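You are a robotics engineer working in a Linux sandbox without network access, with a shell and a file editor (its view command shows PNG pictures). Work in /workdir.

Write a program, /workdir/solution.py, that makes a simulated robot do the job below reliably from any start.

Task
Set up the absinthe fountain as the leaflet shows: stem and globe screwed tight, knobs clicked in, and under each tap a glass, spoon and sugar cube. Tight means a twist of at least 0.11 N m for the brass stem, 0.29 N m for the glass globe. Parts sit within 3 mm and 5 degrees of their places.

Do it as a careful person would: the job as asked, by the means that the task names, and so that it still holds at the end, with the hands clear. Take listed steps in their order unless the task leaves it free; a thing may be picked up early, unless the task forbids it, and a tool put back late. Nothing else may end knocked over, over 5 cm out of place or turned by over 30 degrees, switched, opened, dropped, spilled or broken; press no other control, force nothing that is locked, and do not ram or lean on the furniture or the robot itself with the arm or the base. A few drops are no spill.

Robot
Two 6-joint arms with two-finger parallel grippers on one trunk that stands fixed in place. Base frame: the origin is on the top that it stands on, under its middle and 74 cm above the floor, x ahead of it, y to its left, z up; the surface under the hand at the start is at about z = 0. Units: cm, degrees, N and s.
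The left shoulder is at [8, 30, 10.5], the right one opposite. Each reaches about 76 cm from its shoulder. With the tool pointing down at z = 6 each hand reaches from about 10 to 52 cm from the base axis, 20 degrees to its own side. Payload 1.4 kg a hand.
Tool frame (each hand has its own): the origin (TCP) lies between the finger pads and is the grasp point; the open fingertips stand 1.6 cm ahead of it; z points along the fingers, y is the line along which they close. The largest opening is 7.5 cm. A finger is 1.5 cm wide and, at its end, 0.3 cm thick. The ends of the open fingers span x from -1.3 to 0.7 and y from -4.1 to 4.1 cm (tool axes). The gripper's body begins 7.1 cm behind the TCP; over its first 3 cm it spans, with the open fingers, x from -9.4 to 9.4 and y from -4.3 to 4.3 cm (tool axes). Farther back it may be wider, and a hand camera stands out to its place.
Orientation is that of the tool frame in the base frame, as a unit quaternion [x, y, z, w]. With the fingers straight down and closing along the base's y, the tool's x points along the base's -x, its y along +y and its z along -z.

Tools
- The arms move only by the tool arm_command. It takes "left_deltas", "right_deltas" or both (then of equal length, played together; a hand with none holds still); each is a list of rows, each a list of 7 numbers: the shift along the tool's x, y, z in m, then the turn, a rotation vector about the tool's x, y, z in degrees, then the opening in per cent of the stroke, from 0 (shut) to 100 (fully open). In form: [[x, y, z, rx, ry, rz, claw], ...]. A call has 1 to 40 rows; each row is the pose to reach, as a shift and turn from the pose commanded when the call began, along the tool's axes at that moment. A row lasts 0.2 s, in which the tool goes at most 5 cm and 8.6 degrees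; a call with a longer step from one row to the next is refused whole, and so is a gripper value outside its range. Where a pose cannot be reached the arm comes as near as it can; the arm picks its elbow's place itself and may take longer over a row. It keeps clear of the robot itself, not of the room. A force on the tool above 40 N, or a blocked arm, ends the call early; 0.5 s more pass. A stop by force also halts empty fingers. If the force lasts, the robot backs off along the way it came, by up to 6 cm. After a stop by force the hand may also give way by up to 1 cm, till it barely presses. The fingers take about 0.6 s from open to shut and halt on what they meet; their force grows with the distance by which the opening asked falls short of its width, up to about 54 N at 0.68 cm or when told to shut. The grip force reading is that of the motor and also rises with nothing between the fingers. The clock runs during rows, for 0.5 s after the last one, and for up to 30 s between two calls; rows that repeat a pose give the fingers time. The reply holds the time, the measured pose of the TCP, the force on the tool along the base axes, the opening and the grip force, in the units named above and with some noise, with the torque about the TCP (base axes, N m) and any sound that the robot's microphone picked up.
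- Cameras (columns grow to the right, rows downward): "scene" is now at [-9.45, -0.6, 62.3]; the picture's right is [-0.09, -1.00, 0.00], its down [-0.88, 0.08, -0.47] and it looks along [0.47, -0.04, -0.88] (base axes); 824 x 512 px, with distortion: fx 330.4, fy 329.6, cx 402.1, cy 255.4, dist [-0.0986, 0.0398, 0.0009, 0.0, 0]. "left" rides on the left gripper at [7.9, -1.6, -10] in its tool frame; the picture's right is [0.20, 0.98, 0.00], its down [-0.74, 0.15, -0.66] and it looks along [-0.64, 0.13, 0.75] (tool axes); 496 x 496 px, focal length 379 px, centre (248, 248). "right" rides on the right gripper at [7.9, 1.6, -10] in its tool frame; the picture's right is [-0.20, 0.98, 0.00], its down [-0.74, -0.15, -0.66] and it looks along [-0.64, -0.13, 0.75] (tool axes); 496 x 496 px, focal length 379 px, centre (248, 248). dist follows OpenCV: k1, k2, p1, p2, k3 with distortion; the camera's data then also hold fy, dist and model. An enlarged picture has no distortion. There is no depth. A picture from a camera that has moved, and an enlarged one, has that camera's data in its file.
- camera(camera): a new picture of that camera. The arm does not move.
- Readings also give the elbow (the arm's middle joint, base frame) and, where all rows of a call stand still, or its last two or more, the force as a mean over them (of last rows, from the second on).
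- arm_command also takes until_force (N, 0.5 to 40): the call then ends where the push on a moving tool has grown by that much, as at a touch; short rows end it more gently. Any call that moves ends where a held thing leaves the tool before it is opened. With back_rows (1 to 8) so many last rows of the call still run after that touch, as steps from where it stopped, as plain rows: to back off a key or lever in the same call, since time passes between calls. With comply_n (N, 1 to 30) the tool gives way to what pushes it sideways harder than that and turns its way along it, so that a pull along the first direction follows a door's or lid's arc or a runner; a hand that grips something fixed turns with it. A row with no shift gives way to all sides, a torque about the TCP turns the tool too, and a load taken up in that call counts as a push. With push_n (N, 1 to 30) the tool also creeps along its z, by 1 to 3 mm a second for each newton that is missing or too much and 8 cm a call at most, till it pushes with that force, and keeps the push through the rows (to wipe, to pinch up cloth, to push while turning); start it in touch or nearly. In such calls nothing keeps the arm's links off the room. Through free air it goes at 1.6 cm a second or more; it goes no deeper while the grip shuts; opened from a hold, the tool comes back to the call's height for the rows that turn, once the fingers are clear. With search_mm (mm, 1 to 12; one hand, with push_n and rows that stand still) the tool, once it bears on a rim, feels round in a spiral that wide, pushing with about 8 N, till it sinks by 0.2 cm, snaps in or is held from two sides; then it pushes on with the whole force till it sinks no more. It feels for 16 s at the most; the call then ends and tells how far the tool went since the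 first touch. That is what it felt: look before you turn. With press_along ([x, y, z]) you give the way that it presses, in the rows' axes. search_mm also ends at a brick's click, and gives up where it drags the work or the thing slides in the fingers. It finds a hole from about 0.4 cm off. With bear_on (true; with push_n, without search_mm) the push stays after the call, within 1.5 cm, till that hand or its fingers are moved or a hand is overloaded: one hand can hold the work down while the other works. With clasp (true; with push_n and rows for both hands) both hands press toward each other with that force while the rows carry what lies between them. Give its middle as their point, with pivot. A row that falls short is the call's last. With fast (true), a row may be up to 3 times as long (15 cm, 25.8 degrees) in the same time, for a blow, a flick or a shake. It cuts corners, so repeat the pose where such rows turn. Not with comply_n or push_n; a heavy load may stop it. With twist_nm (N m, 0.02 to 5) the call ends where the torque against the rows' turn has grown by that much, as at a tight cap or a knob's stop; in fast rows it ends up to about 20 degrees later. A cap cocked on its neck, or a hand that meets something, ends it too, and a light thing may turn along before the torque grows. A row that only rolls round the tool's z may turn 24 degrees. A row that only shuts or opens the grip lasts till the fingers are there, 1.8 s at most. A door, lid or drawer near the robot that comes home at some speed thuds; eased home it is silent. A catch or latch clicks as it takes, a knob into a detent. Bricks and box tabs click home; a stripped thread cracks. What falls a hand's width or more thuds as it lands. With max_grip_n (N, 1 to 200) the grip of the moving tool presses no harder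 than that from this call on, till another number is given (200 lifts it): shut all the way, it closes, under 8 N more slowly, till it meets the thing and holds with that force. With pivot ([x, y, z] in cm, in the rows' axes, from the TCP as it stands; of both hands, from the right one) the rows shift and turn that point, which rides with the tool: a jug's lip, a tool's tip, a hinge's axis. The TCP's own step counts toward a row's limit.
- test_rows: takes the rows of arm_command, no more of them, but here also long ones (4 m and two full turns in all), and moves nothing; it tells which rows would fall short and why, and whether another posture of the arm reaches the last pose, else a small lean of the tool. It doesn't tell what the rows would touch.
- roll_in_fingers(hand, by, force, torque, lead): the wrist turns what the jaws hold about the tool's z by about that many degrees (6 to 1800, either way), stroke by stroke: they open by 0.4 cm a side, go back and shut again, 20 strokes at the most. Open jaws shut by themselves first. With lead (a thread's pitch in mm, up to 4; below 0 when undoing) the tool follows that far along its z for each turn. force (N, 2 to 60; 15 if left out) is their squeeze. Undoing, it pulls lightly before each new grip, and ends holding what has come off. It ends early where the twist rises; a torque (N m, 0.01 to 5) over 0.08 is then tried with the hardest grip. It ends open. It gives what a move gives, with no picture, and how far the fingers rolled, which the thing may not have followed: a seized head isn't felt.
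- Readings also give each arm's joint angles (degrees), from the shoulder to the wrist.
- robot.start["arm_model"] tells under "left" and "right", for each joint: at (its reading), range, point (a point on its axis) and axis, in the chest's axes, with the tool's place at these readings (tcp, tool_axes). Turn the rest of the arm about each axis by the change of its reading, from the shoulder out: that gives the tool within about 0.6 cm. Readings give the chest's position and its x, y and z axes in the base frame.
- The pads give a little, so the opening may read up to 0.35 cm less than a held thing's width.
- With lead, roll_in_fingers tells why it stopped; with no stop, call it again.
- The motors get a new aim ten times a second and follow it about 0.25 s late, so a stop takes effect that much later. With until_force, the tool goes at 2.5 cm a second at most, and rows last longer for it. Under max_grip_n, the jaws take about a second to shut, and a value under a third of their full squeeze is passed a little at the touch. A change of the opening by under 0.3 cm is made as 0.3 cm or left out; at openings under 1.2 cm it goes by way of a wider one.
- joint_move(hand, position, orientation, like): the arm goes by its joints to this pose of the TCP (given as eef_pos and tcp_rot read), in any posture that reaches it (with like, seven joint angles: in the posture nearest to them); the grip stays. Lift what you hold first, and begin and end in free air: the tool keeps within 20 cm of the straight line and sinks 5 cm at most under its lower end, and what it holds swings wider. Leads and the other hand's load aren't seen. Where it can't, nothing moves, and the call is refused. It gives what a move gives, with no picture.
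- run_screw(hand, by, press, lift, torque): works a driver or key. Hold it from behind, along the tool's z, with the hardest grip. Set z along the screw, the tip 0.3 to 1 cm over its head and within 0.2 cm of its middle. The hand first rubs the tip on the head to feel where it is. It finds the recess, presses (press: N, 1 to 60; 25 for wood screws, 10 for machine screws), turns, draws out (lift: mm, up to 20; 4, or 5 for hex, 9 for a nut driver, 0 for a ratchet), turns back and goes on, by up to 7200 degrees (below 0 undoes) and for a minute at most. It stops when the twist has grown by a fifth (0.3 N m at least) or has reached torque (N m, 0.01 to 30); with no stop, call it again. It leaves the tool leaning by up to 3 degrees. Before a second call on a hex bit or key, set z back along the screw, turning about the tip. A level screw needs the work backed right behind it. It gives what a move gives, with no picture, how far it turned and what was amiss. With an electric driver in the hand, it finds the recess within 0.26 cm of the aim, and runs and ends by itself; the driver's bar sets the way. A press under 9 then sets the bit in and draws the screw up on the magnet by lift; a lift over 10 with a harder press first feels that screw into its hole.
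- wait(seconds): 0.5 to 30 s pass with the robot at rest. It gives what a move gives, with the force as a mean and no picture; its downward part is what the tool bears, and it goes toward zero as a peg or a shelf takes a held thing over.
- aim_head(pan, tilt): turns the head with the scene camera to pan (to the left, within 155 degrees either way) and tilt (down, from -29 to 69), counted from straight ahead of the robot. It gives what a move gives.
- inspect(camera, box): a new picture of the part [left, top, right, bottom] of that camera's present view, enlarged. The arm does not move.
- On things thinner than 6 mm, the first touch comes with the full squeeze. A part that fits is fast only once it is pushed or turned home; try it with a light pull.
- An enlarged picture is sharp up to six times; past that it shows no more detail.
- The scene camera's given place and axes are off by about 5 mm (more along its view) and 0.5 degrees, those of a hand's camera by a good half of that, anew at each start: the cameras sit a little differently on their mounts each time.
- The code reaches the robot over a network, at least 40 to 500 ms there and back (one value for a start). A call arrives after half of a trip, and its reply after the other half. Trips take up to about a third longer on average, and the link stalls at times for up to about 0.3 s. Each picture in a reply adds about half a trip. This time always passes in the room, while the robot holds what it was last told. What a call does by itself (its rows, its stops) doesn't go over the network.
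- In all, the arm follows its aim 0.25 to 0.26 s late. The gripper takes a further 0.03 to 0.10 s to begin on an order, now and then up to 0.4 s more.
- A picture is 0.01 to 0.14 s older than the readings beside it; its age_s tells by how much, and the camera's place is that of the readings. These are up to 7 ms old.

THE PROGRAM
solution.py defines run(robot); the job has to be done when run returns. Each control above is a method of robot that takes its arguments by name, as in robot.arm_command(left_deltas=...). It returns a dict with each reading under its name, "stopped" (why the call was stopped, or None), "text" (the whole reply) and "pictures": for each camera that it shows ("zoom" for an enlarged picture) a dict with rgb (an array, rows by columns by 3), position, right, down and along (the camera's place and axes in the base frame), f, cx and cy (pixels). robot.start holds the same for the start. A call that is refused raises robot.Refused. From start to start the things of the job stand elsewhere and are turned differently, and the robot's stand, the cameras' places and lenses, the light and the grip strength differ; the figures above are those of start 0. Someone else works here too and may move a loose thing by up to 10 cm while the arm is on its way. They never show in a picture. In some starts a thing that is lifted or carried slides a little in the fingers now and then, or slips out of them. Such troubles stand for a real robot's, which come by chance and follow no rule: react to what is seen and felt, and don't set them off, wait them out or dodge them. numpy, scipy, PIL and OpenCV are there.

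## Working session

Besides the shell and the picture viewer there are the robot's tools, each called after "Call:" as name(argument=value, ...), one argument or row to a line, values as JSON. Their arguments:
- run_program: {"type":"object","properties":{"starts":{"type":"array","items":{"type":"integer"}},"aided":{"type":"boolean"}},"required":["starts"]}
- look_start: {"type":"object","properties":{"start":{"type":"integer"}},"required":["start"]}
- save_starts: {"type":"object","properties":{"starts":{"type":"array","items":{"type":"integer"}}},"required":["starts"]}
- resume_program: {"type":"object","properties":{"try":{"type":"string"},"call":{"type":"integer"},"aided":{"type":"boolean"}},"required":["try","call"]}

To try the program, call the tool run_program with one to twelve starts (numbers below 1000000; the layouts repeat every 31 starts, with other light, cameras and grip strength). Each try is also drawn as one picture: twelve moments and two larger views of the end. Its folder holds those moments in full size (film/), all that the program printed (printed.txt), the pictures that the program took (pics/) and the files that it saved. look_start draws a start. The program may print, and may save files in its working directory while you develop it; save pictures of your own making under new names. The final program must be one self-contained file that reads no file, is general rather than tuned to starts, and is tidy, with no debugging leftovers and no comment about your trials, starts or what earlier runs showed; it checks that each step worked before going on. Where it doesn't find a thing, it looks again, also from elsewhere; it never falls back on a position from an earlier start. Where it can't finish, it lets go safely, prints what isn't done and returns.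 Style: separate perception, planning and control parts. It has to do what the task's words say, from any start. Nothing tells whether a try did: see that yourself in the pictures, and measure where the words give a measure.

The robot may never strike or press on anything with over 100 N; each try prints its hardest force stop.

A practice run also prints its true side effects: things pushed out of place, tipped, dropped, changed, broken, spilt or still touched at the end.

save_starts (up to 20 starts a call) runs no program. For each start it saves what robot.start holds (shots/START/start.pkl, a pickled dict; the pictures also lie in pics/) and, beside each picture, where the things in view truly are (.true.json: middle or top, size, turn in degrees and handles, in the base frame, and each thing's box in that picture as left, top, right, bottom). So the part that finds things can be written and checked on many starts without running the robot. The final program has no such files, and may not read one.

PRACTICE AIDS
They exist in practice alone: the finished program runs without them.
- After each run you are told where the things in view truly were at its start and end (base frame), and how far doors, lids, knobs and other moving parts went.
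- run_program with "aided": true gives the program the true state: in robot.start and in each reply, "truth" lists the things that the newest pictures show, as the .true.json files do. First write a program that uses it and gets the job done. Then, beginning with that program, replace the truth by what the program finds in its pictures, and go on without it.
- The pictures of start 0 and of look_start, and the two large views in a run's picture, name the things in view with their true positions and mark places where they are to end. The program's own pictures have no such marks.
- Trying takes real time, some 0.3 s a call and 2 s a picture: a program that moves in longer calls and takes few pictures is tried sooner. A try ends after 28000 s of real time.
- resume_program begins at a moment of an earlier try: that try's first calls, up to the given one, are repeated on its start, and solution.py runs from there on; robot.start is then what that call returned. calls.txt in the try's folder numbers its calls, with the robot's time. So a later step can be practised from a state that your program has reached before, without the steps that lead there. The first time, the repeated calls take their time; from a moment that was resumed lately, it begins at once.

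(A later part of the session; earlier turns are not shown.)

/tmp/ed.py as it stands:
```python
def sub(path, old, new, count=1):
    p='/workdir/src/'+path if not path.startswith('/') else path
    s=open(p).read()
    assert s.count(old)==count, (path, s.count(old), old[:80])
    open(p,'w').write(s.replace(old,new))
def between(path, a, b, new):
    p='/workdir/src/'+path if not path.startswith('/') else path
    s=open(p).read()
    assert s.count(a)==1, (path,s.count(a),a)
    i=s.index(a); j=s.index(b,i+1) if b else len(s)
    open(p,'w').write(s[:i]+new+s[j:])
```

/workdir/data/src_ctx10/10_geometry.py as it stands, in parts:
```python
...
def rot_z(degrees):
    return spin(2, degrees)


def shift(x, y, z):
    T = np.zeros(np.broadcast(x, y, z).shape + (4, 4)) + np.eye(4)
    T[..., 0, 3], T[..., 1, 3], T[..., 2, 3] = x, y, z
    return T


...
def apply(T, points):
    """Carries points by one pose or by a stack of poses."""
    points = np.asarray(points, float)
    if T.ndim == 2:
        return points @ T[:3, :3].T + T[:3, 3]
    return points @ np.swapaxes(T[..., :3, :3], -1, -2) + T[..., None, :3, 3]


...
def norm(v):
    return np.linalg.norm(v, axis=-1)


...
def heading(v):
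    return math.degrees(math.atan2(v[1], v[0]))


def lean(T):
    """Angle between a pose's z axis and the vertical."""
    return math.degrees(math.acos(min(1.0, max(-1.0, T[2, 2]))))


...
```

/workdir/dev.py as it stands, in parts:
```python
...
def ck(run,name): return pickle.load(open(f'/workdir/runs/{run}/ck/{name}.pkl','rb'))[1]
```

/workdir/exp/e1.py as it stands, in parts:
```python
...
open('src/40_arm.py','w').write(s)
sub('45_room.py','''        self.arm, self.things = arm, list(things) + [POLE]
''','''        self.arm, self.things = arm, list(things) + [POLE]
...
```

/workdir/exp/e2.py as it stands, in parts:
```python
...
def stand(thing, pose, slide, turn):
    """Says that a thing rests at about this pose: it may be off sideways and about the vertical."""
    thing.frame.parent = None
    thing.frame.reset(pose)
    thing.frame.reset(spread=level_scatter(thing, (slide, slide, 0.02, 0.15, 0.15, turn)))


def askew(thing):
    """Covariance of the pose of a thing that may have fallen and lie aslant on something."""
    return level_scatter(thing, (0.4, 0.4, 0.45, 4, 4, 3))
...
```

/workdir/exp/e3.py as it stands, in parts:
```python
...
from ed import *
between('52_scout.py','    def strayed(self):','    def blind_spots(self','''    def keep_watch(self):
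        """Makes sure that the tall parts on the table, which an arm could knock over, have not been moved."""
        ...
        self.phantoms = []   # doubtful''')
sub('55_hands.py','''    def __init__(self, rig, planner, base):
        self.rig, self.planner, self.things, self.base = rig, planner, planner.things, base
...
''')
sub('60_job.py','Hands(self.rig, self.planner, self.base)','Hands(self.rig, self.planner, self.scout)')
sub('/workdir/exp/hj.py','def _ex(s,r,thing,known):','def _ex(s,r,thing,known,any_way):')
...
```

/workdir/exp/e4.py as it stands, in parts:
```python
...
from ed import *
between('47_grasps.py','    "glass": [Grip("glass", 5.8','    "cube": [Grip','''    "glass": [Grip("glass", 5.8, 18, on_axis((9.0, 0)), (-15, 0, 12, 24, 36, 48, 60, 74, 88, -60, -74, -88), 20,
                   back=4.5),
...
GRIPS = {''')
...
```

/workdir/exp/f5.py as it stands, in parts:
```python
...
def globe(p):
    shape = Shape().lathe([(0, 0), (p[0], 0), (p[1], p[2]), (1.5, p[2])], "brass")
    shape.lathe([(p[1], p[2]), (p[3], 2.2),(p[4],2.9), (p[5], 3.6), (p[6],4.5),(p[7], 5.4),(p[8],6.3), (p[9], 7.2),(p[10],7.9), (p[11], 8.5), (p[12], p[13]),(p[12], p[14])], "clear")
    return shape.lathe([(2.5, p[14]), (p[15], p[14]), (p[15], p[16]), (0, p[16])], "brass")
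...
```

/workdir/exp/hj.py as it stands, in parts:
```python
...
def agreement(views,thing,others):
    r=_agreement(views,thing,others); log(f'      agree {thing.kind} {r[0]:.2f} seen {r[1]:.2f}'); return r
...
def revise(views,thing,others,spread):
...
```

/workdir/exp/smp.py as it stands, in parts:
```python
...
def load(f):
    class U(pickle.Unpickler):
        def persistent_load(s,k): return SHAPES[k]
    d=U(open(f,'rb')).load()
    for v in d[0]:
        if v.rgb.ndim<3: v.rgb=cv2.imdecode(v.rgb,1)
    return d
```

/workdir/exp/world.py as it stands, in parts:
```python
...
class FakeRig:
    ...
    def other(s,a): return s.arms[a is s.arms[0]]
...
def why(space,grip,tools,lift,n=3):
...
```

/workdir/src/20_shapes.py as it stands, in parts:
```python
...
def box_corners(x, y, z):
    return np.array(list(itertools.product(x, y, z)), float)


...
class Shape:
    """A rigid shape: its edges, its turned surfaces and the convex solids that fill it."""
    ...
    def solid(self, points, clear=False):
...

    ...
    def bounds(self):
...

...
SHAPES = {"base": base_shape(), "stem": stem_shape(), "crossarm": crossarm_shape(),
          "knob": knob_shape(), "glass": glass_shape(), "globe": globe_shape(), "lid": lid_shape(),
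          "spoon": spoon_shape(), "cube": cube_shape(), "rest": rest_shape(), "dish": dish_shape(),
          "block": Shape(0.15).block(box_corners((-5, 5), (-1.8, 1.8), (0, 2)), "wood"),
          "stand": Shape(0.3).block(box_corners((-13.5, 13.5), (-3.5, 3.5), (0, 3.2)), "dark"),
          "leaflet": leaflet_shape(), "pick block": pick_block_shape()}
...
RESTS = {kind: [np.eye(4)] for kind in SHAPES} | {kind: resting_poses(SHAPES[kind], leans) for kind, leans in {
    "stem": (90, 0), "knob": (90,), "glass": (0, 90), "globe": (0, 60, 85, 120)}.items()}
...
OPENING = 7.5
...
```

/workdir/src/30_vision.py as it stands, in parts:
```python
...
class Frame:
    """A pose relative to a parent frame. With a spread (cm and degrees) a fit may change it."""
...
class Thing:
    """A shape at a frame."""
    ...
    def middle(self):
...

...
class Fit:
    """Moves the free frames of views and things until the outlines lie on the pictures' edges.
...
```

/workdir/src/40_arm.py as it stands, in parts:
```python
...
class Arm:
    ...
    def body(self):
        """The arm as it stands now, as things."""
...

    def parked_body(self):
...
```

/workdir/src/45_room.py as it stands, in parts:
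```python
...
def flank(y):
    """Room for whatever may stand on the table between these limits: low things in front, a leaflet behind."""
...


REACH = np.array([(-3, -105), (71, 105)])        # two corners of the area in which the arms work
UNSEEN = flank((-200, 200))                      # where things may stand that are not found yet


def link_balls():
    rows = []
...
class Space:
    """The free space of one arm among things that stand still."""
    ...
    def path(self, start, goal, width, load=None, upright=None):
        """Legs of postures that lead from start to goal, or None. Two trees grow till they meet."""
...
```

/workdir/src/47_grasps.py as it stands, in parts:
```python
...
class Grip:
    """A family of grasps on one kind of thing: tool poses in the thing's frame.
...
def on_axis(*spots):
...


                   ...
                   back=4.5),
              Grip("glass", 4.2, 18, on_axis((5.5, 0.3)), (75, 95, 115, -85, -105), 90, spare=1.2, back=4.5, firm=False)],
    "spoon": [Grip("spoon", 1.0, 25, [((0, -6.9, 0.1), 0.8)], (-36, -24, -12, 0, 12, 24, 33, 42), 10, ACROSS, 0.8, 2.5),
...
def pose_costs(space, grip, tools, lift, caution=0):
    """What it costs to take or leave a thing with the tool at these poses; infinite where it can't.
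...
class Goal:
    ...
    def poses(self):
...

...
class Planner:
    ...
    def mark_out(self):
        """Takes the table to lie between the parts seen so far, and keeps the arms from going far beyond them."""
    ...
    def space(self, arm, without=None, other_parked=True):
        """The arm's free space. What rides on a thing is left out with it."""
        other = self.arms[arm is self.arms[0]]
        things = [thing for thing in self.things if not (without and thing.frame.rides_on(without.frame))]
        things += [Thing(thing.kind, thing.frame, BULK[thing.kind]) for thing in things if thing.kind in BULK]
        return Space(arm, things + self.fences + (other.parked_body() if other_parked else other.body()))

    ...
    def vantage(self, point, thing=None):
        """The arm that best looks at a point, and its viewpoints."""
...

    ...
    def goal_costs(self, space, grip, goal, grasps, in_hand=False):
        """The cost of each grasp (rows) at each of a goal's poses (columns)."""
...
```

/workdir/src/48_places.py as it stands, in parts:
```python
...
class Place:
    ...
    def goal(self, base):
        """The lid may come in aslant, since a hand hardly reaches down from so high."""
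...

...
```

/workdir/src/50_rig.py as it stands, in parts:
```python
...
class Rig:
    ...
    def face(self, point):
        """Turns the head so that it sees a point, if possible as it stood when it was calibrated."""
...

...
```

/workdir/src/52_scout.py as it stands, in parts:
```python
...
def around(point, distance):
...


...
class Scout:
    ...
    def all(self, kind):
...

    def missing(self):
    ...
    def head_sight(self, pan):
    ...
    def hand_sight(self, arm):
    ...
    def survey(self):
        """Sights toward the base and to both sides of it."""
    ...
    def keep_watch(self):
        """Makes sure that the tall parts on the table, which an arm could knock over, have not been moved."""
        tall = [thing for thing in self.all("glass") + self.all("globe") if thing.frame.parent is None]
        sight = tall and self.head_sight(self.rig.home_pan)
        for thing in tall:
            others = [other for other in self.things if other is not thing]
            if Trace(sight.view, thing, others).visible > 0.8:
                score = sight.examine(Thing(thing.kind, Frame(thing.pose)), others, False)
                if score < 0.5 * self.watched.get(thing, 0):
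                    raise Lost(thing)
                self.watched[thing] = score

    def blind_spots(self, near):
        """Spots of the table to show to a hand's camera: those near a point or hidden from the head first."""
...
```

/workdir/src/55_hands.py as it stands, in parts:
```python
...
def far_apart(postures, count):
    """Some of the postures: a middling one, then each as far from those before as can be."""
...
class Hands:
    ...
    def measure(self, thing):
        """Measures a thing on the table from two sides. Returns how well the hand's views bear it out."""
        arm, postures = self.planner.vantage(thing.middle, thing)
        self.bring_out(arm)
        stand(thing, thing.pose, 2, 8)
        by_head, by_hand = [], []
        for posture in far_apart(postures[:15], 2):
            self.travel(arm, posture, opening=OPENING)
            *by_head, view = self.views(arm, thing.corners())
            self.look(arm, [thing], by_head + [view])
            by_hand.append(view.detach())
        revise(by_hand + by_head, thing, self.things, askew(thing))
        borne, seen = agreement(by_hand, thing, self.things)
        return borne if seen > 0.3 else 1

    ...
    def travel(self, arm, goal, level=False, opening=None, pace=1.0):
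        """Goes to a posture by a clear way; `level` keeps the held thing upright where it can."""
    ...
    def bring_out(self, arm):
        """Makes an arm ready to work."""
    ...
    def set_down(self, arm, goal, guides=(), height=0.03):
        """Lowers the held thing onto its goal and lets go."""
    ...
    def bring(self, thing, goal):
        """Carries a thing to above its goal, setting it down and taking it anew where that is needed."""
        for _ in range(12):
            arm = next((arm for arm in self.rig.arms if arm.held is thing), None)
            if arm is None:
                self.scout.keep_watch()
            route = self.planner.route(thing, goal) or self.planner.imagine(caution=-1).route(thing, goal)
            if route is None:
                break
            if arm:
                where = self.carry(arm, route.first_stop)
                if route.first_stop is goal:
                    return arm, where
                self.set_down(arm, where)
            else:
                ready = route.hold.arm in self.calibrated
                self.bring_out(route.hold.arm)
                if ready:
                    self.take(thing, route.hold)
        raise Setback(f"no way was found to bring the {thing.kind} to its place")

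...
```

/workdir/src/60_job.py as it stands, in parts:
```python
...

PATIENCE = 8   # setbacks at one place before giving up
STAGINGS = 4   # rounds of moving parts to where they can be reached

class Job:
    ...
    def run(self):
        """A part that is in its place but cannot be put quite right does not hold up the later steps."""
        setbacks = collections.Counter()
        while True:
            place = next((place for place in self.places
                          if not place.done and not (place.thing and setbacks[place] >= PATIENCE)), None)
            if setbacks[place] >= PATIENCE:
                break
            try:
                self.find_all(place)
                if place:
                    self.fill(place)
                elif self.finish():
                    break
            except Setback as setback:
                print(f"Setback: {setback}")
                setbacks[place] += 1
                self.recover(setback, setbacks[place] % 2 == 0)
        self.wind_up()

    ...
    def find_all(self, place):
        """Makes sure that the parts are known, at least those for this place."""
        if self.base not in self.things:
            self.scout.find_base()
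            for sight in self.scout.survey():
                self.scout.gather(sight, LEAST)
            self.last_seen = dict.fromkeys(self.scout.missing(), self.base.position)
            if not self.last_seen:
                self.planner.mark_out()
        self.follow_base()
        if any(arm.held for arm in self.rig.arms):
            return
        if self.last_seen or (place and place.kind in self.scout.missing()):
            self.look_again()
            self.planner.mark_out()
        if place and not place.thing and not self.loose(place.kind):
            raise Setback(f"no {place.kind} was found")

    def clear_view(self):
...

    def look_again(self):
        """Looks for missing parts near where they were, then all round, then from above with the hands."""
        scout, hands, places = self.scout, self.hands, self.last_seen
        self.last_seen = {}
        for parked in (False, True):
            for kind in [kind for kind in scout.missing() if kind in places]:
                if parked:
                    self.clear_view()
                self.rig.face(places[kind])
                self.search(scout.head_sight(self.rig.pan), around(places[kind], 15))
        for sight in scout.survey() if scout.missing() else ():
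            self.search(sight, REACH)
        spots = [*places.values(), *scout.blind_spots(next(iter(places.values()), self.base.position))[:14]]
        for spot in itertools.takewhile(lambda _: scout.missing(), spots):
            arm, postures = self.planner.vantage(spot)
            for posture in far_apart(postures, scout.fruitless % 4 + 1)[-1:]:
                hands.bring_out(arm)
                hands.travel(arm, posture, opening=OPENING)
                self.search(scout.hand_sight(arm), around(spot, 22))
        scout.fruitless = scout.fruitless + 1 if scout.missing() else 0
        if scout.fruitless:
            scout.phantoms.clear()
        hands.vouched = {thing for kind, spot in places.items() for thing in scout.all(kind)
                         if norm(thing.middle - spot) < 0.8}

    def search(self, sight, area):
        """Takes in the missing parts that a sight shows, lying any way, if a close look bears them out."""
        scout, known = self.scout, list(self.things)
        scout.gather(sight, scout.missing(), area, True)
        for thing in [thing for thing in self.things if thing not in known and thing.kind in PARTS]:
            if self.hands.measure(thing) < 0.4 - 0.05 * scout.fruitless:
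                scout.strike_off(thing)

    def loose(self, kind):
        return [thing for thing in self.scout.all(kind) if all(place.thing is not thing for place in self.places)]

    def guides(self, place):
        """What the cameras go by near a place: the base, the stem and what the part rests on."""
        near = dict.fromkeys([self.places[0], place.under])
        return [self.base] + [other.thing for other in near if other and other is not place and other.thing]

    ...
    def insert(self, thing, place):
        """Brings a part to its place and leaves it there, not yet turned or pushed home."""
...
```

```bash
cd /workdir; cp -r src data/src_ctx11; python - <<'E'
import sys; sys.path.insert(0,'exp')
from ed import *
open('src/35_search.py','a').write('''

def turn_over(views, thing, others):
    """Tries each way in which a round thing can rest at about its spot, and keeps the one best borne out."""
    spot, options = thing.middle, [(agreement(views, thing, others)[0], thing.pose)]
    for attitude in RESTS[thing.kind]:
        for pose in rot_z(range(0, 360 if lean(attitude) > 1 else 1, 40)) @ attitude:
            stand(thing, shift(*(spot - apply(pose, thing.shape.bounds.mean(0)))[:2], 0) @ pose, 1, 15)
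            Fit([(view, thing) for view in views], others, 0.25)
            options.append((agreement(views, thing, others)[0], thing.pose))
    stand(thing, max(options, key=lambda option: option[0])[1], 0.1, 1)
''')
sub('55_hands.py','''        revise(by_hand + by_head, thing, self.things, askew(thing))
''','''        if thing.kind == "globe":
            turn_over(by_hand + by_head, thing, self.things)
        revise(by_hand + by_head, thing, self.things, askew(thing))
''')
sub('47_grasps.py','''self.fences + (other.parked_body() if other_parked else other.body()))''','''self.fences + [other.guard] + (other.parked_body() if other_parked else other.body()))''')
sub('47_grasps.py','''        return Space(arm, things + self.fences + [other.guard] + (other.parked_body() if other_parked else other.body()))''','''        things += [other.guard] + (other.parked_body() if other_parked else other.body())
        return Space(arm, things + self.fences)''')
sub('47_grasps.py','Grip("glass", 4.2, 18, on_axis((5.5, 0.3)), (75, 95, 115, -85, -105), 90, spare=1.2','Grip("glass", 4.55, 18, on_axis((5.5, 0.3)), (75, 95, 115, -85, -105), 90, spare=1')
sub('55_hands.py','''                self.set_down(arm, where)
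''','''                self.set_down(arm, where)
                arm.mishaps.append(arm.q)
''')
E
cat > /tmp/a.py <<'E'
from dev import *
class U(pickle.Unpickler):
    def persistent_load(s,k): return SHAPES[k]
for f in sorted(glob.glob('/workdir/runs/052_start2/smp/1[12]*globe.pkl'))+sorted(glob.glob('/workdir/runs/052_start1/smp/09*globe.pkl')):
    views,thing,others,spread,tr,held=U(open(f,'rb')).load()
    if held or len(views)<3: continue
    for v in views: v.rgb=cv2.imdecode(v.rgb,1)
    a=agreement(views,thing,others)[0]; l=lean(thing.pose); t0=time.time(); turn_over(views,thing,others)
    print(f[-18:],'%.2f lean %.0f ->'%(a,l),'%.2f lean %.0f'%(revise(views,thing,others,spread)[0],lean(thing.pose)),thing.middle-tr,'%.1fs'%(time.time()-t0))
E
./py /tmp/a.py
```

```text
/1106_17_globe.pkl 0.27 lean 113 -> 0.38 lean 0 [-0.15  0.1   0.01] 10.7s
/1116_17_globe.pkl 0.28 lean 113 -> 0.50 lean 0 [ 0.02  0.15 -0.08] 8.5s
/1124_17_globe.pkl 0.31 lean 113 -> 0.55 lean 1 [-0.02  0.04 -0.02] 10.9s
/1142_17_globe.pkl 0.22 lean 59 -> 0.54 lean 1 [ 0.02  0.07 -0.07] 12.8s
/1209_17_globe.pkl 0.21 lean 59 -> 0.63 lean 57 [-0.06  0.13  0.04] 13.8s
/1249_17_globe.pkl 0.22 lean 113 -> 0.62 lean 57 [-0.06  0.12  0.04] 14.4s
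/1277_17_globe.pkl 0.57 lean 59 -> 0.62 lean 58 [ 0.22  0.23 -0.11] 14.6s
/0904_17_globe.pkl 0.34 lean 93 -> 0.58 lean 109 [ 0.19 -0.03  0.1 ] 9.3s
```

```bash
cd /workdir; python - <<'E'
import sys; sys.path.insert(0,'exp')
from ed import *
between('60_job.py','''    def look_again(self):''','''    def search(self, sight, area):''','''    def look_again(self):
        """Looks for missing parts near where they were, and then farther afield."""
        scout, places = self.scout, self.last_seen
        self.last_seen = {}
        try:
            self.search_near(places)
            if scout.missing():
                self.clear_view()
                self.planner.fences += [STANDING] * any(kind in TALL for kind in scout.missing())
                self.search_near(places)
                self.search_afield(list(places.values()))
        finally:
            self.planner.mark_out()
        scout.fruitless = scout.fruitless + 1 if scout.missing() else 0
        if scout.fruitless:
            scout.phantoms.clear()
        self.hands.vouched = {thing for kind, spot in places.items() for thing in scout.all(kind)
                              if norm(thing.middle - spot) < 0.8}

    def search_near(self, places):
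        for kind, spot in places.items():
            if kind in self.scout.missing():
                self.rig.face(spot)
                self.search(self.scout.head_sight(self.rig.pan), around(spot, 15))

    def search_afield(self, spots):
        """Looks all round with the head, then from above with the hands, beginning at some spots."""
        scout, hands = self.scout, self.hands
        for sight in scout.survey() if scout.missing() else ():
            self.search(sight, REACH)
        spots = [spot * [1, 1, 0] for spot in spots]
        spots += list(scout.blind_spots(spots[0] if spots else self.base.position)[:14])
        for spot in itertools.takewhile(lambda _: scout.missing(), spots):
            arm, postures = self.planner.vantage(spot)
            for posture in far_apart(postures, scout.fruitless % 4 + 1)[-1:]:
                hands.bring_out(arm)
                hands.travel(arm, posture, opening=OPENING)
                self.search(scout.hand_sight(arm), around(spot, 22))

''')
sub('60_job.py','''            self.look_again()
            self.planner.mark_out()
''','''            self.look_again()
''')
sub('45_room.py','''UNSEEN = flank((-200, 200))                      # where things may stand that are not found yet
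''','''UNSEEN = flank((-200, 200))                      # where things may stand that are not found yet
TALL = ("glass", "globe")                        # parts that an arm could knock over
STANDING = Thing("fence", Frame(), Shape().solid(box_corners((14, 200), (-200, 200), (-10, 11.5))))   # room for them
''')
sub('52_scout.py','''[thing for thing in self.all("glass") + self.all("globe") if thing.frame.parent is None]''','''[thing for thing in self.things if thing.kind in TALL and thing.frame.parent is None]''')
sub('52_scout.py','''the tall parts on the table, which an arm could knock over, have not been moved.''','''the tall parts on the table have not been moved.''')
sub('60_job.py','''PATIENCE = 8   # setbacks at one place before giving up
''','''PATIENCE = 16   # setbacks at one place before giving up; half as many once its part is in it
''')
sub('60_job.py','''STAGINGS = 4   #''','''STAGINGS = 4    #''')
sub('60_job.py','''not (place.thing and setbacks[place] >= PATIENCE)), None)''','''not (place.thing and misfits[place] >= PATIENCE / 2)), None)''')
sub('60_job.py','''        setbacks = collections.Counter()
''','''        setbacks, misfits = collections.Counter(), collections.Counter()
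''')
sub('60_job.py','''                setbacks[place] += 1
''','''                setbacks[place] += 1
                misfits[place] += bool(place and place.thing)
''')
E
sed -n 20,42p src/60_job.py; cat exp/ed.py
```

```text
        self.places, self.last_seen = leaflet_places(), {}
        self.stagings, self.snaps_before = STAGINGS, {}

    def run(self):
        """A part that is in its place but cannot be put quite right does not hold up the later steps."""
        setbacks, misfits = collections.Counter(), collections.Counter()
        while True:
            place = next((place for place in self.places
                          if not place.done and not (place.thing and misfits[place] >= PATIENCE / 2)), None)
            if setbacks[place] >= PATIENCE:
                break
            try:
                self.find_all(place)
                if place:
                    self.fill(place)
                elif self.finish():
                    break
            except Setback as setback:
                print(f"Setback: {setback}")
                setbacks[place] += 1
                misfits[place] += bool(place and place.thing)
                self.recover(setback, setbacks[place] % 2 == 0)
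        self.wind_up()
def sub(path, old, new, count=1):
    p='/workdir/src/'+path if not path.startswith('/') else path
    s=open(p).read()
    assert s.count(old)==count, (path, s.count(old), old[:80])
    open(p,'w').write(s.replace(old,new))
def between(path, a, b, new):
    p='/workdir/src/'+path if not path.startswith('/') else path
    s=open(p).read()
    assert s.count(a)==1, (path,s.count(a),a)
    i=s.index(a); j=s.index(b,i+1) if b else len(s)
    open(p,'w').write(s[:i]+new+s[j:])
```

```bash
cd /workdir; python - <<'E'
import sys; sys.path.insert(0,'exp')
from ed import *
between('60_job.py','''        self.last_seen = {}
        try:''','''        scout.fruitless = scout''','''        self.search_near(places)
        if scout.missing():
            self.clear_view()
            self.planner.fences += [STANDING] * any(kind in TALL for kind in scout.missing())
            self.search_near(places)
            self.search_afield(list(places.values()))
        self.planner.mark_out()
        self.last_seen = {}
''')
E
python build.py exp/hj.py; (time WHY=1 ./py exp/feas4.py 0) 2>&1 | tail -40 | cut -c1-220
```

```text
Still running in the background as job /tmp/bash_jobs.1000/f5bc1ef2a51c (pid 27464).
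```

```bash
cat /tmp/bash_jobs.1000/f5bc1ef2a51c/stdout
```

```text
 0 37s ste:rl/100 gla:l gla:r spo:r spo:r cub:r cub:r cro:r kno:r kno:r glo:l/100 lid:l 47.7s
 1 26s ste:r/100 gla:l gla:r spo:r spo:r cub:r cub:r cro:r kno:l kno:r glo:l/80 lid:l 37.0s
 2 12s ste:l/100 gla:l gla:l spo:l spo:l cub:l cub:l cro:l kno:r kno:l glo:l/90 lid:l 21.3s
 3 11s ste:r/100 gla:r gla:l spo:r spo:r cub:r cub:r cro:r kno:l kno:r glo:l/90 lid:l 20.6s
 4 29s ste:r/90 gla:r gla:l spo:r spo:rl cub:r cub:l cro:r kno:r kno:ll glo:l/80 lid:r 53.7s
 5 15s ste:r/100 gla:r gla:l spo:l spo:l cub:l cub:l cro:l kno:r kno:r glo:l/80 lid:l 23.9s
 6 28s ste:r/80 gla:r gla:l spo:l spo:l cub:l cub:l cro:r kno:l kno:r glo:l/90 lid:l 36.6s
 7 46s ste:r/100 gla:l gla:r spo:r spo:r cub:r cub:r cro:r kno:ll kno:Rr glo:l/80 lid:r 77.5s
 8 23s ste:r/90 gla:r gla:l spo:rl spo:r cub:l cub:l cro:r kno:l kno:Rr glo:l/90 lid:l 48.8s
 9 9s ste:rr/80 gla:r gla:r spo:r spo:l cub:l cub:l cro:r kno:r kno:r glo:r/60 lid:l 18.3s
10 11s ste:lr/100 gla:l gla:r spo:r spo:r cub:l cub:l cro:r kno:r kno:r glo:r/90 lid:l 22.4s
11 STAGE knob:R 35s ste:r/100 gla:r gla:r spo:r spo:r cub:r cub:r cro:r kno:r kno:r glo:r/60 lid:r 39.3s
12 11s ste:r/100 gla:l gla:r spo:r spo:r cub:r cub:r cro:r kno:r kno:r glo:r/80 lid:l 19.2s
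13 40s ste:r/90 gla:l gla:l spo:l spo:l cub:l cub:l cro:r kno:r kno:Lr/grip glo:lr/70 lid:lr 72.1s
14 STAGE knob:r 66s ste:l/100 gla:l gla:l spo:r spo:r cub:l cub:l cro:r kno:r kno:rr glo:l/100 lid:r 89.5s
15 26s ste:r/100 gla:l gla:r spo:r spo:r cub:l cub:r cro:r kno:r kno:rr glo:r/90 lid:r 48.3s

real	11m18.160s
user	16m2.936s
sys	0m4.309s
```

Call:
run_program(
  starts=[16,17,18,19,20,21],
)

```text
start 16: the program ran to its end; ended at 1348 s after 708 calls; force stops 0; side effects: none; picture: runs/054_start16/film.png
truly, at the start (base frame, cm): marble base middle [24.5, -9.2, 2.6], turned -21.0 degrees; brass crossarm middle [45.9, -61.5, 1.5], turned 168.0 degrees; brass lid middle [41.7, 12.9, 1.9], turned 82.0 degrees; absinthe glass middle [31.0, 8.1, 5.0], turned -74.0 degrees; slotted spoon middle [42.4, -28.7, 1.7], turned -12.0 degrees; sugar cube middle [47.1, -9.5, 1.2], turned -88.0 degrees; absinthe glass middle [7.6, 8.3, 5.0], turned 159.0 degrees; slotted spoon middle [48.1, -30.0, 1.7], turned -12.0 degrees; sugar cube middle [47.7, -13.9, 1.2], turned -78.0 degrees; brass stem middle [23.2, -30.2, 1.5], turned -60.0 degrees; green tap knob middle [50.4, -41.8, 0.9], turned 19.0 degrees; glass globe middle [54.2, 12.8, 5.6], turned -110.0 degrees; spoon rest middle [45.5, -28.0, 0.8], turned -102.0 degrees; cocktail pick middle [41.5, 41.0, 6.9], turned 90.0 degrees; cocktail pick middle [37.5, 41.0, 6.9], turned 90.0 degrees; cocktail pick middle [33.5, 41.0, 6.9], turned 90.0 degrees
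truly, at the end (base frame, cm): marble base middle [24.5, -9.4, 2.6], turned -21.0 degrees; brass crossarm middle [24.5, -9.4, 17.7], turned -20.0 degrees; brass lid middle [24.5, -9.4, 31.5], turned 52.0 degrees; absinthe glass middle [33.6, -12.8, 7.1], turned -54.0 degrees; slotted spoon middle [34.4, -10.5, 12.3], turned 159.0 degrees; sugar cube middle [15.3, -5.9, 13.2], turned -111.0 degrees; absinthe glass middle [15.4, -6.0, 7.1], turned -142.0 degrees; slotted spoon middle [16.1, -3.6, 12.3], turned 159.0 degrees; sugar cube middle [33.6, -12.8, 13.2], turned -111.0 degrees; brass stem middle [24.5, -9.4, 12.2], turned -102.0 degrees; green tap knob middle [17.5, -6.8, 19.0], turned -69.0 degrees; glass globe middle [24.5, -9.4, 24.8], turned -174.0 degrees
stem@157 glass@207 glass@244 spoon@274 spoon@302 cube@338 cube@371 [406] examine glass
[412]   -> True [0.08 0.13] None
crossarm@412 knob@484 knob@541 [654] examine glass
[661]   -> True [0.07 0.08] None
globe@661 [692] examine glass
[699]   -> True [0.08 0.12] None
lid@699 [701] examine glass
[707]   -> True [0.08 0.16] None
The fountain is set up.

END calls 708 real 1152s cpu 143s sim 1347.5

start 17: the program ran to its end; ended at 118 s after 99 calls; force stops 0; side effects: none; picture: runs/054_start17/film.png
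truly, at the start (base frame, cm): marble base middle [33.0, -30.7, 2.6], turned -91.0 degrees; brass crossarm middle [17.1, -58.2, 1.5], turned 3.0 degrees; brass lid middle [35.7, 2.0, 1.9], turned -173.0 degrees; absinthe glass middle [19.7, -39.0, 5.0], turned -89.0 degrees; slotted spoon middle [43.5, -37.9, 1.7], turned -3.0 degrees; sugar cube middle [47.8, -20.4, 1.2], turned -98.0 degrees; absinthe glass middle [12.6, -18.3, 5.0], turned 86.0 degrees; slotted spoon middle [49.3, -38.2, 1.7], turned -3.0 degrees; sugar cube middle [47.6, -24.8, 1.2], turned -88.0 degrees; brass stem middle [53.6, -60.9, 1.5], turned -177.0 degrees; green tap knob middle [26.7, -49.2, 0.9], turned -59.0 degrees; green tap knob middle [51.4, -49.4, 0.9], turned -51.0 degrees; glass globe middle [24.4, -6.8, 5.6], turned -165.0 degrees; cocktail pick middle [37.5, 31.0, 6.9], turned 90.0 degrees; cocktail pick middle [41.5, 31.0, 6.9], turned 90.0 degrees; cocktail pick middle [33.5, 31.0, 6.9], turned 90.0 degrees
truly, at the end (base frame, cm): marble base middle [33.0, -30.7, 2.6], turned -91.0 degrees; brass crossarm middle [17.1, -58.2, 1.5], turned 3.0 degrees; brass lid middle [35.7, 2.0, 1.9], turned -173.0 degrees; absinthe glass middle [19.7, -39.0, 5.0], turned -89.0 degrees; slotted spoon middle [43.5, -37.9, 1.7], turned -3.0 degrees; sugar cube middle [47.8, -20.4, 1.2], turned -98.0 degrees; absinthe glass middle [12.6, -18.3, 5.0], turned 86.0 degrees; slotted spoon middle [49.3, -38.2, 1.7], turned -3.0 degrees; sugar cube middle [47.6, -24.8, 1.2], turned -88.0 degrees; brass stem middle [53.6, -60.9, 1.5], turned -177.0 degrees; green tap knob middle [26.7, -49.2, 0.9], turned -59.0 degrees; green tap knob middle [51.4, -49.4, 0.9], turned -51.0 degrees; glass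 globe middle [24.4, -6.8, 5.6], turned -165.0 degrees
Setback: no way was found to bring the stem to its place
[39]   ^ at fill>insert>bring
Setback: no way was found to bring the stem to its place
[43]   ^ at fill>insert>bring
Setback: no way was found to bring the stem to its place
[47]   ^ at fill>insert>bring
Setback: no way was found to bring the stem to its place
[51]   ^ at fill>insert>bring
Setback: no way was found to bring the stem to its place
[55]   ^ at fill>insert>bring
Setback: no way was found to bring the stem to its place
[59]   ^ at fill>insert>bring
Setback: no way was found to bring the stem to its place
[63]   ^ at fill>insert>bring
Setback: no way was found to bring the stem to its place
[67]   ^ at fill>insert>bring
Setback: no way was found to bring the stem to its place
[71]   ^ at fill>insert>bring
Setback: no way was found to bring the stem to its place
[75]   ^ at fill>insert>bring
Setback: no way was found to bring the stem to its place
[79]   ^ at fill>insert>bring
Setback: no way was found to bring the stem to its place
[83]   ^ at fill>insert>bring
Setback: no way was found to bring the stem to its place
[87]   ^ at fill>insert>bring
Setback: no way was found to bring the stem to its place
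[91]   ^ at fill>insert>bring
Setback: no way was found to bring the stem to its place
[95]   ^ at fill>insert>bring
Setback: no way was found to bring the stem to its place
[99]   ^ at fill>insert>bring
Not done: stem, glass, glass, spoon, spoon, cube, cube, crossarm, knob, knob, globe, lid

END calls 99 real 252s cpu 84s sim None

start 18: the program ran to its end; ended at 1420 s after 779 calls; force stops 0; side effects: none; picture: runs/054_start18/film.png
truly, at the start (base frame, cm): marble base middle [26.7, -1.3, 2.6], turned -88.0 degrees; brass crossarm middle [34.1, -47.7, 1.5], turned 81.0 degrees; brass lid middle [34.8, 22.3, 1.9], turned 22.0 degrees; absinthe glass middle [13.5, 7.4, 5.0], turned -46.0 degrees; slotted spoon middle [39.5, -14.8, 1.7], turned -4.0 degrees; sugar cube middle [40.6, 6.5, 1.2], turned -102.0 degrees; absinthe glass middle [21.4, 22.5, 5.0], turned 85.0 degrees; slotted spoon middle [45.3, -15.2, 1.7], turned -4.0 degrees; sugar cube middle [40.0, 2.2, 1.2], turned -92.0 degrees; brass stem middle [12.6, -10.4, 1.5], turned 61.0 degrees; green tap knob middle [44.0, -31.8, 0.9], turned 52.0 degrees; green tap knob middle [14.8, -28.8, 0.9], turned -60.0 degrees; glass globe middle [45.2, 30.1, 5.6], turned -87.0 degrees; small wooden block middle [35.5, -26.5, 1.0], turned 0.0 degrees; spoon rest middle [42.5, -13.7, 0.8], turned -94.0 degrees; sugar dish middle [40.3, 4.4, 0.4], turned -97.0 degrees
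truly, at the end (base frame, cm): marble base middle [26.7, -1.4, 2.6], turned -88.0 degrees; brass crossarm middle [26.7, -1.4, 17.7], turned -88.0 degrees; brass lid middle [26.7, -1.4, 31.5], turned -24.0 degrees; absinthe glass middle [27.0, -11.2, 7.1], turned -50.0 degrees; slotted spoon middle [24.6, -11.2, 12.3], turned -87.0 degrees; sugar cube middle [27.0, -11.1, 13.2], turned -178.0 degrees; absinthe glass middle [26.3, 8.5, 7.1], turned 95.0 degrees; slotted spoon middle [24.0, 8.4, 12.3], turned -88.0 degrees; sugar cube middle [26.2, 8.3, 13.2], turned -89.0 degrees; brass stem middle [26.7, -1.4, 12.2], turned -125.0 degrees; green tap knob middle [26.4, 6.1, 19.0], turned -120.0 degrees; green tap knob middle [26.9, -8.9, 19.0], turned -95.0 degrees; glass globe middle [26.7, -1.4, 24.8], turned -177.0 degrees
stem@193 glass@223 glass@275 spoon@318 [350] examine spoon
[357]   -> True [0.16 0.03] None
spoon@357 cube@388 cube@422 crossarm@468 knob@523 knob@595 [712] examine stem
[718]   -> True [0.07 0.31] None
globe@718 lid@777 The fountain is set up.

END calls 779 real 1236s cpu 187s sim None

start 19: the program ran to its end; ended at 1458 s after 742 calls; force stops 0; side effects: none; picture: runs/054_start19/film.png
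truly, at the start (base frame, cm): marble base middle [32.6, -16.2, 2.6], turned -96.0 degrees; brass crossarm middle [19.8, -46.0, 1.5], turned 12.0 degrees; brass lid middle [34.2, 22.6, 1.9], turned 47.0 degrees; absinthe glass middle [16.6, -10.0, 5.0], turned -134.0 degrees; slotted spoon middle [43.2, -30.9, 1.7], turned -2.0 degrees; sugar cube middle [47.1, -11.1, 1.2], turned -98.0 degrees; absinthe glass middle [15.4, 2.5, 5.0], turned -177.0 degrees; slotted spoon middle [49.0, -31.1, 1.7], turned -2.0 degrees; sugar cube middle [46.8, -15.5, 1.2], turned -88.0 degrees; brass stem middle [15.8, -24.5, 1.5], turned -74.0 degrees; green tap knob middle [22.9, -35.1, 0.9], turned 6.0 degrees; green tap knob middle [27.5, -35.9, 0.9], turned -117.0 degrees; glass globe middle [37.6, 7.1, 5.6], turned 12.0 degrees; spoon rest middle [46.1, -29.7, 0.8], turned -92.0 degrees; cocktail pick middle [41.5, 41.0, 6.9], turned 90.0 degrees; cocktail pick middle [37.5, 41.0, 6.9], turned 90.0 degrees
truly, at the end (base frame, cm): marble base middle [32.5, -16.2, 2.6], turned -95.0 degrees; brass crossarm middle [32.5, -16.2, 17.7], turned 84.0 degrees; brass lid middle [32.5, -16.1, 31.5], turned 15.0 degrees; absinthe glass middle [33.5, -6.5, 7.1], turned -119.0 degrees; slotted spoon middle [34.1, -26.1, 12.3], turned 85.0 degrees; sugar cube middle [33.4, -6.4, 13.2], turned -96.0 degrees; absinthe glass middle [31.5, -26.0, 7.1], turned 116.0 degrees; slotted spoon middle [35.9, -6.6, 12.3], turned 85.0 degrees; sugar cube middle [31.5, -25.9, 13.2], turned 174.0 degrees; brass stem middle [32.5, -16.2, 12.2], turned -166.0 degrees; green tap knob middle [33.3, -8.8, 19.0], turned -163.0 degrees; green tap knob middle [31.7, -23.7, 19.0], turned -126.0 degrees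; glass globe middle [32.5, -16.2, 24.8], turned -18.0 degrees
stem@150 glass@192 Setback: the left arm has no clear way
[204]   ^ at fill>insert>bring>bring_out>calibrate>travel
glass@251 spoon@284 spoon@319 cube@349 cube@379 crossarm@414 knob@466 knob@554 Setback: the globe is not where it was
[571]   ^ at fill>insert>bring>take>reach
[571] look again ['globe']
[579] still missing []
globe@700 lid@740 The fountain is set up.

END calls 742 real 1343s cpu 194s sim None

start 20: the program ran to its end; ended at 1596 s after 914 calls; force stops 0; side effects: none; picture: runs/054_start20/film.png
truly, at the start (base frame, cm): marble base middle [27.2, 3.2, 2.6], turned 89.0 degrees; brass crossarm middle [25.0, -34.8, 1.5], turned 85.0 degrees; brass lid middle [29.1, 29.1, 1.9], turned -178.0 degrees; absinthe glass middle [13.4, 16.2, 5.0], turned 134.0 degrees; slotted spoon middle [43.1, -8.5, 1.7], turned -20.0 degrees; sugar cube middle [48.7, 12.7, 1.2], turned -111.0 degrees; absinthe glass middle [40.7, 21.6, 5.0], turned 169.0 degrees; slotted spoon middle [48.5, -10.5, 1.7], turned -20.0 degrees; sugar cube middle [47.5, 8.5, 1.2], turned -101.0 degrees; brass stem middle [45.7, -34.3, 1.5], turned 120.0 degrees; green tap knob middle [43.6, 2.2, 0.9], turned 106.0 degrees; green tap knob middle [55.8, -22.7, 0.9], turned -55.0 degrees; glass globe middle [48.6, 34.7, 5.6], turned -120.0 degrees; small wooden block middle [40.5, -21.5, 1.0], turned 0.0 degrees; sugar dish middle [48.1, 10.6, 0.4], turned -106.0 degrees; spoon rest middle [46.2, -8.2, 0.8], turned -110.0 degrees
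truly, at the end (base frame, cm): marble base middle [27.2, 3.1, 2.6], turned 90.0 degrees; brass crossarm middle [27.2, 3.1, 17.7], turned -89.0 degrees; brass lid middle [27.3, 3.2, 31.5], turned -176.0 degrees; absinthe glass middle [27.1, -6.6, 7.1], turned 109.0 degrees; slotted spoon middle [24.8, 12.9, 12.3], turned -90.0 degrees; sugar cube middle [27.1, -6.6, 13.2], turned 180.0 degrees; absinthe glass middle [27.3, 13.0, 7.1], turned 117.0 degrees; slotted spoon middle [24.6, -6.7, 12.3], turned -90.0 degrees; sugar cube middle [27.2, 12.9, 13.2], turned -91.0 degrees; brass stem middle [27.2, 3.1, 12.2], turned -120.0 degrees; green tap knob middle [27.1, 10.6, 19.0], turned 120.0 degrees; green tap knob middle [27.3, -4.4, 19.0], turned -133.0 degrees; glass globe middle [27.2, 3.1, 24.8], turned 158.0 degrees
stem@169 glass@210 glass@270 spoon@296 spoon@354 cube@389 cube@420 Setback: the crossarm did not go in
[469]   ^ at fill>insert>feel_in
Setback: the crossarm did not go in
[501]   ^ at fill>insert>feel_in
crossarm@566 knob@666 knob@754 globe@871 [906] examine stem
[912]   -> True [0.03 0.34] None
lid@912 The fountain is set up.

END calls 914 real 1458s cpu 233s sim None

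start 21: the program ran to its end; ended at 1685 s after 855 calls; force stops 0; side effects: none; picture: runs/054_start21/film.png
truly, at the start (base frame, cm): marble base middle [27.8, -17.8, 2.6], turned -118.0 degrees; brass crossarm middle [38.0, -56.1, 1.5], turned -4.0 degrees; brass lid middle [39.4, 12.8, 1.9], turned 160.0 degrees; absinthe glass middle [22.2, 4.5, 5.0], turned 163.0 degrees; slotted spoon middle [43.1, -28.4, 1.7], turned 0.0 degrees; sugar cube middle [45.4, -12.0, 1.2], turned -93.0 degrees; absinthe glass middle [12.2, 13.0, 5.0], turned 72.0 degrees; slotted spoon middle [48.9, -28.4, 1.7], turned 0.0 degrees; sugar cube middle [45.6, -16.4, 1.2], turned -83.0 degrees; brass stem middle [52.1, -45.0, 1.5], turned 89.0 degrees; green tap knob middle [30.8, -36.4, 0.9], turned 48.0 degrees; green tap knob middle [23.0, -36.4, 0.9], turned 47.0 degrees; glass globe middle [51.2, 13.4, 5.6], turned 83.0 degrees; spoon rest middle [46.0, -27.1, 0.8], turned -90.0 degrees; cocktail pick middle [41.5, 41.0, 6.9], turned 90.0 degrees; cocktail pick middle [37.5, 41.0, 6.9], turned 90.0 degrees
truly, at the end (base frame, cm): marble base middle [27.8, -17.8, 2.6], turned -118.0 degrees; brass crossarm middle [27.8, -17.8, 17.7], turned 61.0 degrees; brass lid middle [27.8, -17.8, 31.5], turned 142.0 degrees; absinthe glass middle [23.3, -26.5, 7.1], turned 147.0 degrees; slotted spoon middle [25.5, -27.6, 12.3], turned 62.0 degrees; sugar cube middle [32.5, -9.2, 13.2], turned -118.0 degrees; absinthe glass middle [32.4, -9.2, 7.1], turned 13.0 degrees; slotted spoon middle [34.5, -10.2, 12.3], turned 62.0 degrees; sugar cube middle [23.2, -26.4, 13.2], turned -28.0 degrees; brass stem middle [27.8, -17.8, 12.2], turned -98.0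 degrees; green tap knob middle [24.1, -24.4, 19.0], turned 64.0 degrees; green tap knob middle [31.5, -11.3, 19.0], turned -149.0 degrees; glass globe middle [27.8, -17.8, 24.8], turned -23.0 degrees
stem@203 glass@233 glass@280 spoon@309 spoon@346 cube@393 cube@424 crossarm@462 knob@563 knob@623 Setback: the globe is not where it was
[631]   ^ at fill>insert>bring>take>reach
[631] look again ['globe']
[649] still missing []
Setback: the globe is not where it was
[667]   ^ at fill>insert>bring>carry>travel>follow>rows
[672] look again ['globe']
[682] still missing []
globe@806 [846] examine cube
[853]   -> True [0.08 1.49] None
lid@853 The fountain is set up.

END calls 855 real 1478s cpu 262s sim None
```

```bash
cd /workdir; ls runs/054_start17; cat > /tmp/a.py <<'E'
import sys; sys.path.insert(0,'/workdir/exp')
from world import *
J=ck('054_start17','0039x')
for t in J.things: print(t.kind,t.middle.round(1),round(heading(t.pose[:3,0])),round(lean(t.pose)),round(J.scout.scores.get(t,0),2))
k=J.loose('stem')[0]; print(k.pose, [f.shape.bounds for f in J.planner.fences])
a=J.rig.arms[1]; print(a.error)
for g in GRIPS['stem']: why(J.planner.space(a,k),g,k.pose@g.poses,2,6)
pl=J.places[0]; g=GRIPS['stem'][0]
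for a in J.rig.arms:
    print(a.name,'take',np.isfinite(pose_costs(J.planner.space(a,k),g,k.pose@g.poses,2,-1)).sum(1),'leave',np.isfinite(J.planner.goal_costs(J.planner.space(a,k),g,pl.goal(J.base),g.poses[:,0])).sum(1))
print([round(180-lean(p)) for p in g.poses[:,0]])
E
./py /tmp/a.py
```

```text
calls.txt
ck
film
film.png
fits
log.txt
pics
printed.txt
solution.py
base [ 33.3 -30.1   2.7] 89 0 0
leaflet [ 64.6 -23.   13.2] 0 0 0.64
pick block [33.7 32.   2.6] -180 0 0.52
dish [ 48.  -21.9   0.4] 87 0 0.7
block [ 40.8 -50.9   1. ] 0 0 0.58
glass [ 20.  -38.5   5. ] 0 0 0.75
glass [ 12.8 -17.7   5. ] -2 0 0.68
stem [ 54.1 -60.2   1.5] 3 90 0.92
crossarm [ 17.4 -57.7   1.5] 3 0 0.76
lid [36.2  2.7  1.9] 3 0 0.86
spoon [ 49.7 -37.6   1.7] -3 0 0.84
spoon [ 43.9 -37.3   1.7] -3 0 0.85
cube [ 48.2 -19.7   1.2] 82 0 0.75
cube [ 48.  -24.1   1.2] 2 0 0.74
knob [ 51.9 -48.8   0.9] -160 91 0.87
knob [ 27.1 -48.7   0.9] -169 91 0.82
rest [ 47.  -36.2   0.8] 87 0 0
leaflet [76.5 85.4 13.3] -52 0 0.6
stand [29.  55.7  1.6] 90 0 0.47
globe [24.3 -6.3  5.6] -11 0 0.47
[[  0.01   0.05  -1.    62.2 ]
 [  0.    -1.    -0.05 -59.82]
 [ -1.    -0.    -0.01   1.57]
 [  0.     0.     0.     1.  ]] [array([[  71., -200.,  -10.],
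       [ 200.,  200.,  200.]]), array([[-200., -200.,  -10.],
       [ -28.,  200.,  200.]]), array([[-200.  , -200.  ,  -10.  ],
       [ 200.  ,  -91.93,  200.  ]]), array([[-200.,   62.,  -10.],
       [ 200.,  200.,  200.]]), array([[  14.  , -200.  ,  -10.  ],
       [ 200.  ,  -71.93,   28.  ]]), array([[ 14.  ,  41.98, -10.  ],
       [200.  , 200.  ,  28.  ]])]
[0. 0. 0. 0. 0. 0. 0. 0. 0. 0. 0. 0.]
     right (8, 20) room 3.0 [-0.37  1.    2.61] [-27.  62.  38.  54.   7. -35.] own -0.37 []
     right (21, 20) room 19.6 [-0.38  1.93  3.42] [-28.  54.  52.  47.   7. -36.] own -0.38 []
     right (8, 21) room 24.4 [-0.65  1.8   3.05] [-24.  54.  56.  39.  16. -36.] own -0.65 []
     right (21, 21) room 34.6 [-0.66  1.79  3.03] [-25.  49.  66.  34.  16. -37.] own -0.66 []
     right (22, 22) room 19.4 [-0.82  1.61 -0.33] [-21.  59.  51.  45.  33. -34.] own -0.82 []
     right (8, 22) room 37.3 [-0.87  1.71  1.65] [-22.  50.  68.  25.  25. -40.] own -0.87 []
left take [0 0 0 0 0 0 0 0 0 0 0 0 0 0 0 0 0 0 0 0 0 0 0 0 0 0] leave [ 0  5  7  9  3  0  0  0  0  0  0  0  0  0  6  7 10 11  0  0  0  0  0  0  0  0]
right take [0 0 0 0 0 0 0 0 0 0 0 0 0 0 0 0 0 0 0 0 0 0 0 0 0 0] leave [ 9  5  4  4  0  0  0  0  0  0  0  0  0 13  7  3  3  0  0  0  0  0  0  0  0  0]
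[54, 62, 70, 78, 86, 98, 112, 126, 72, 84, 96, 110, 124, 54, 62, 70, 78, 86, 98, 112, 126, 72, 84, 96, 110, 124]
```

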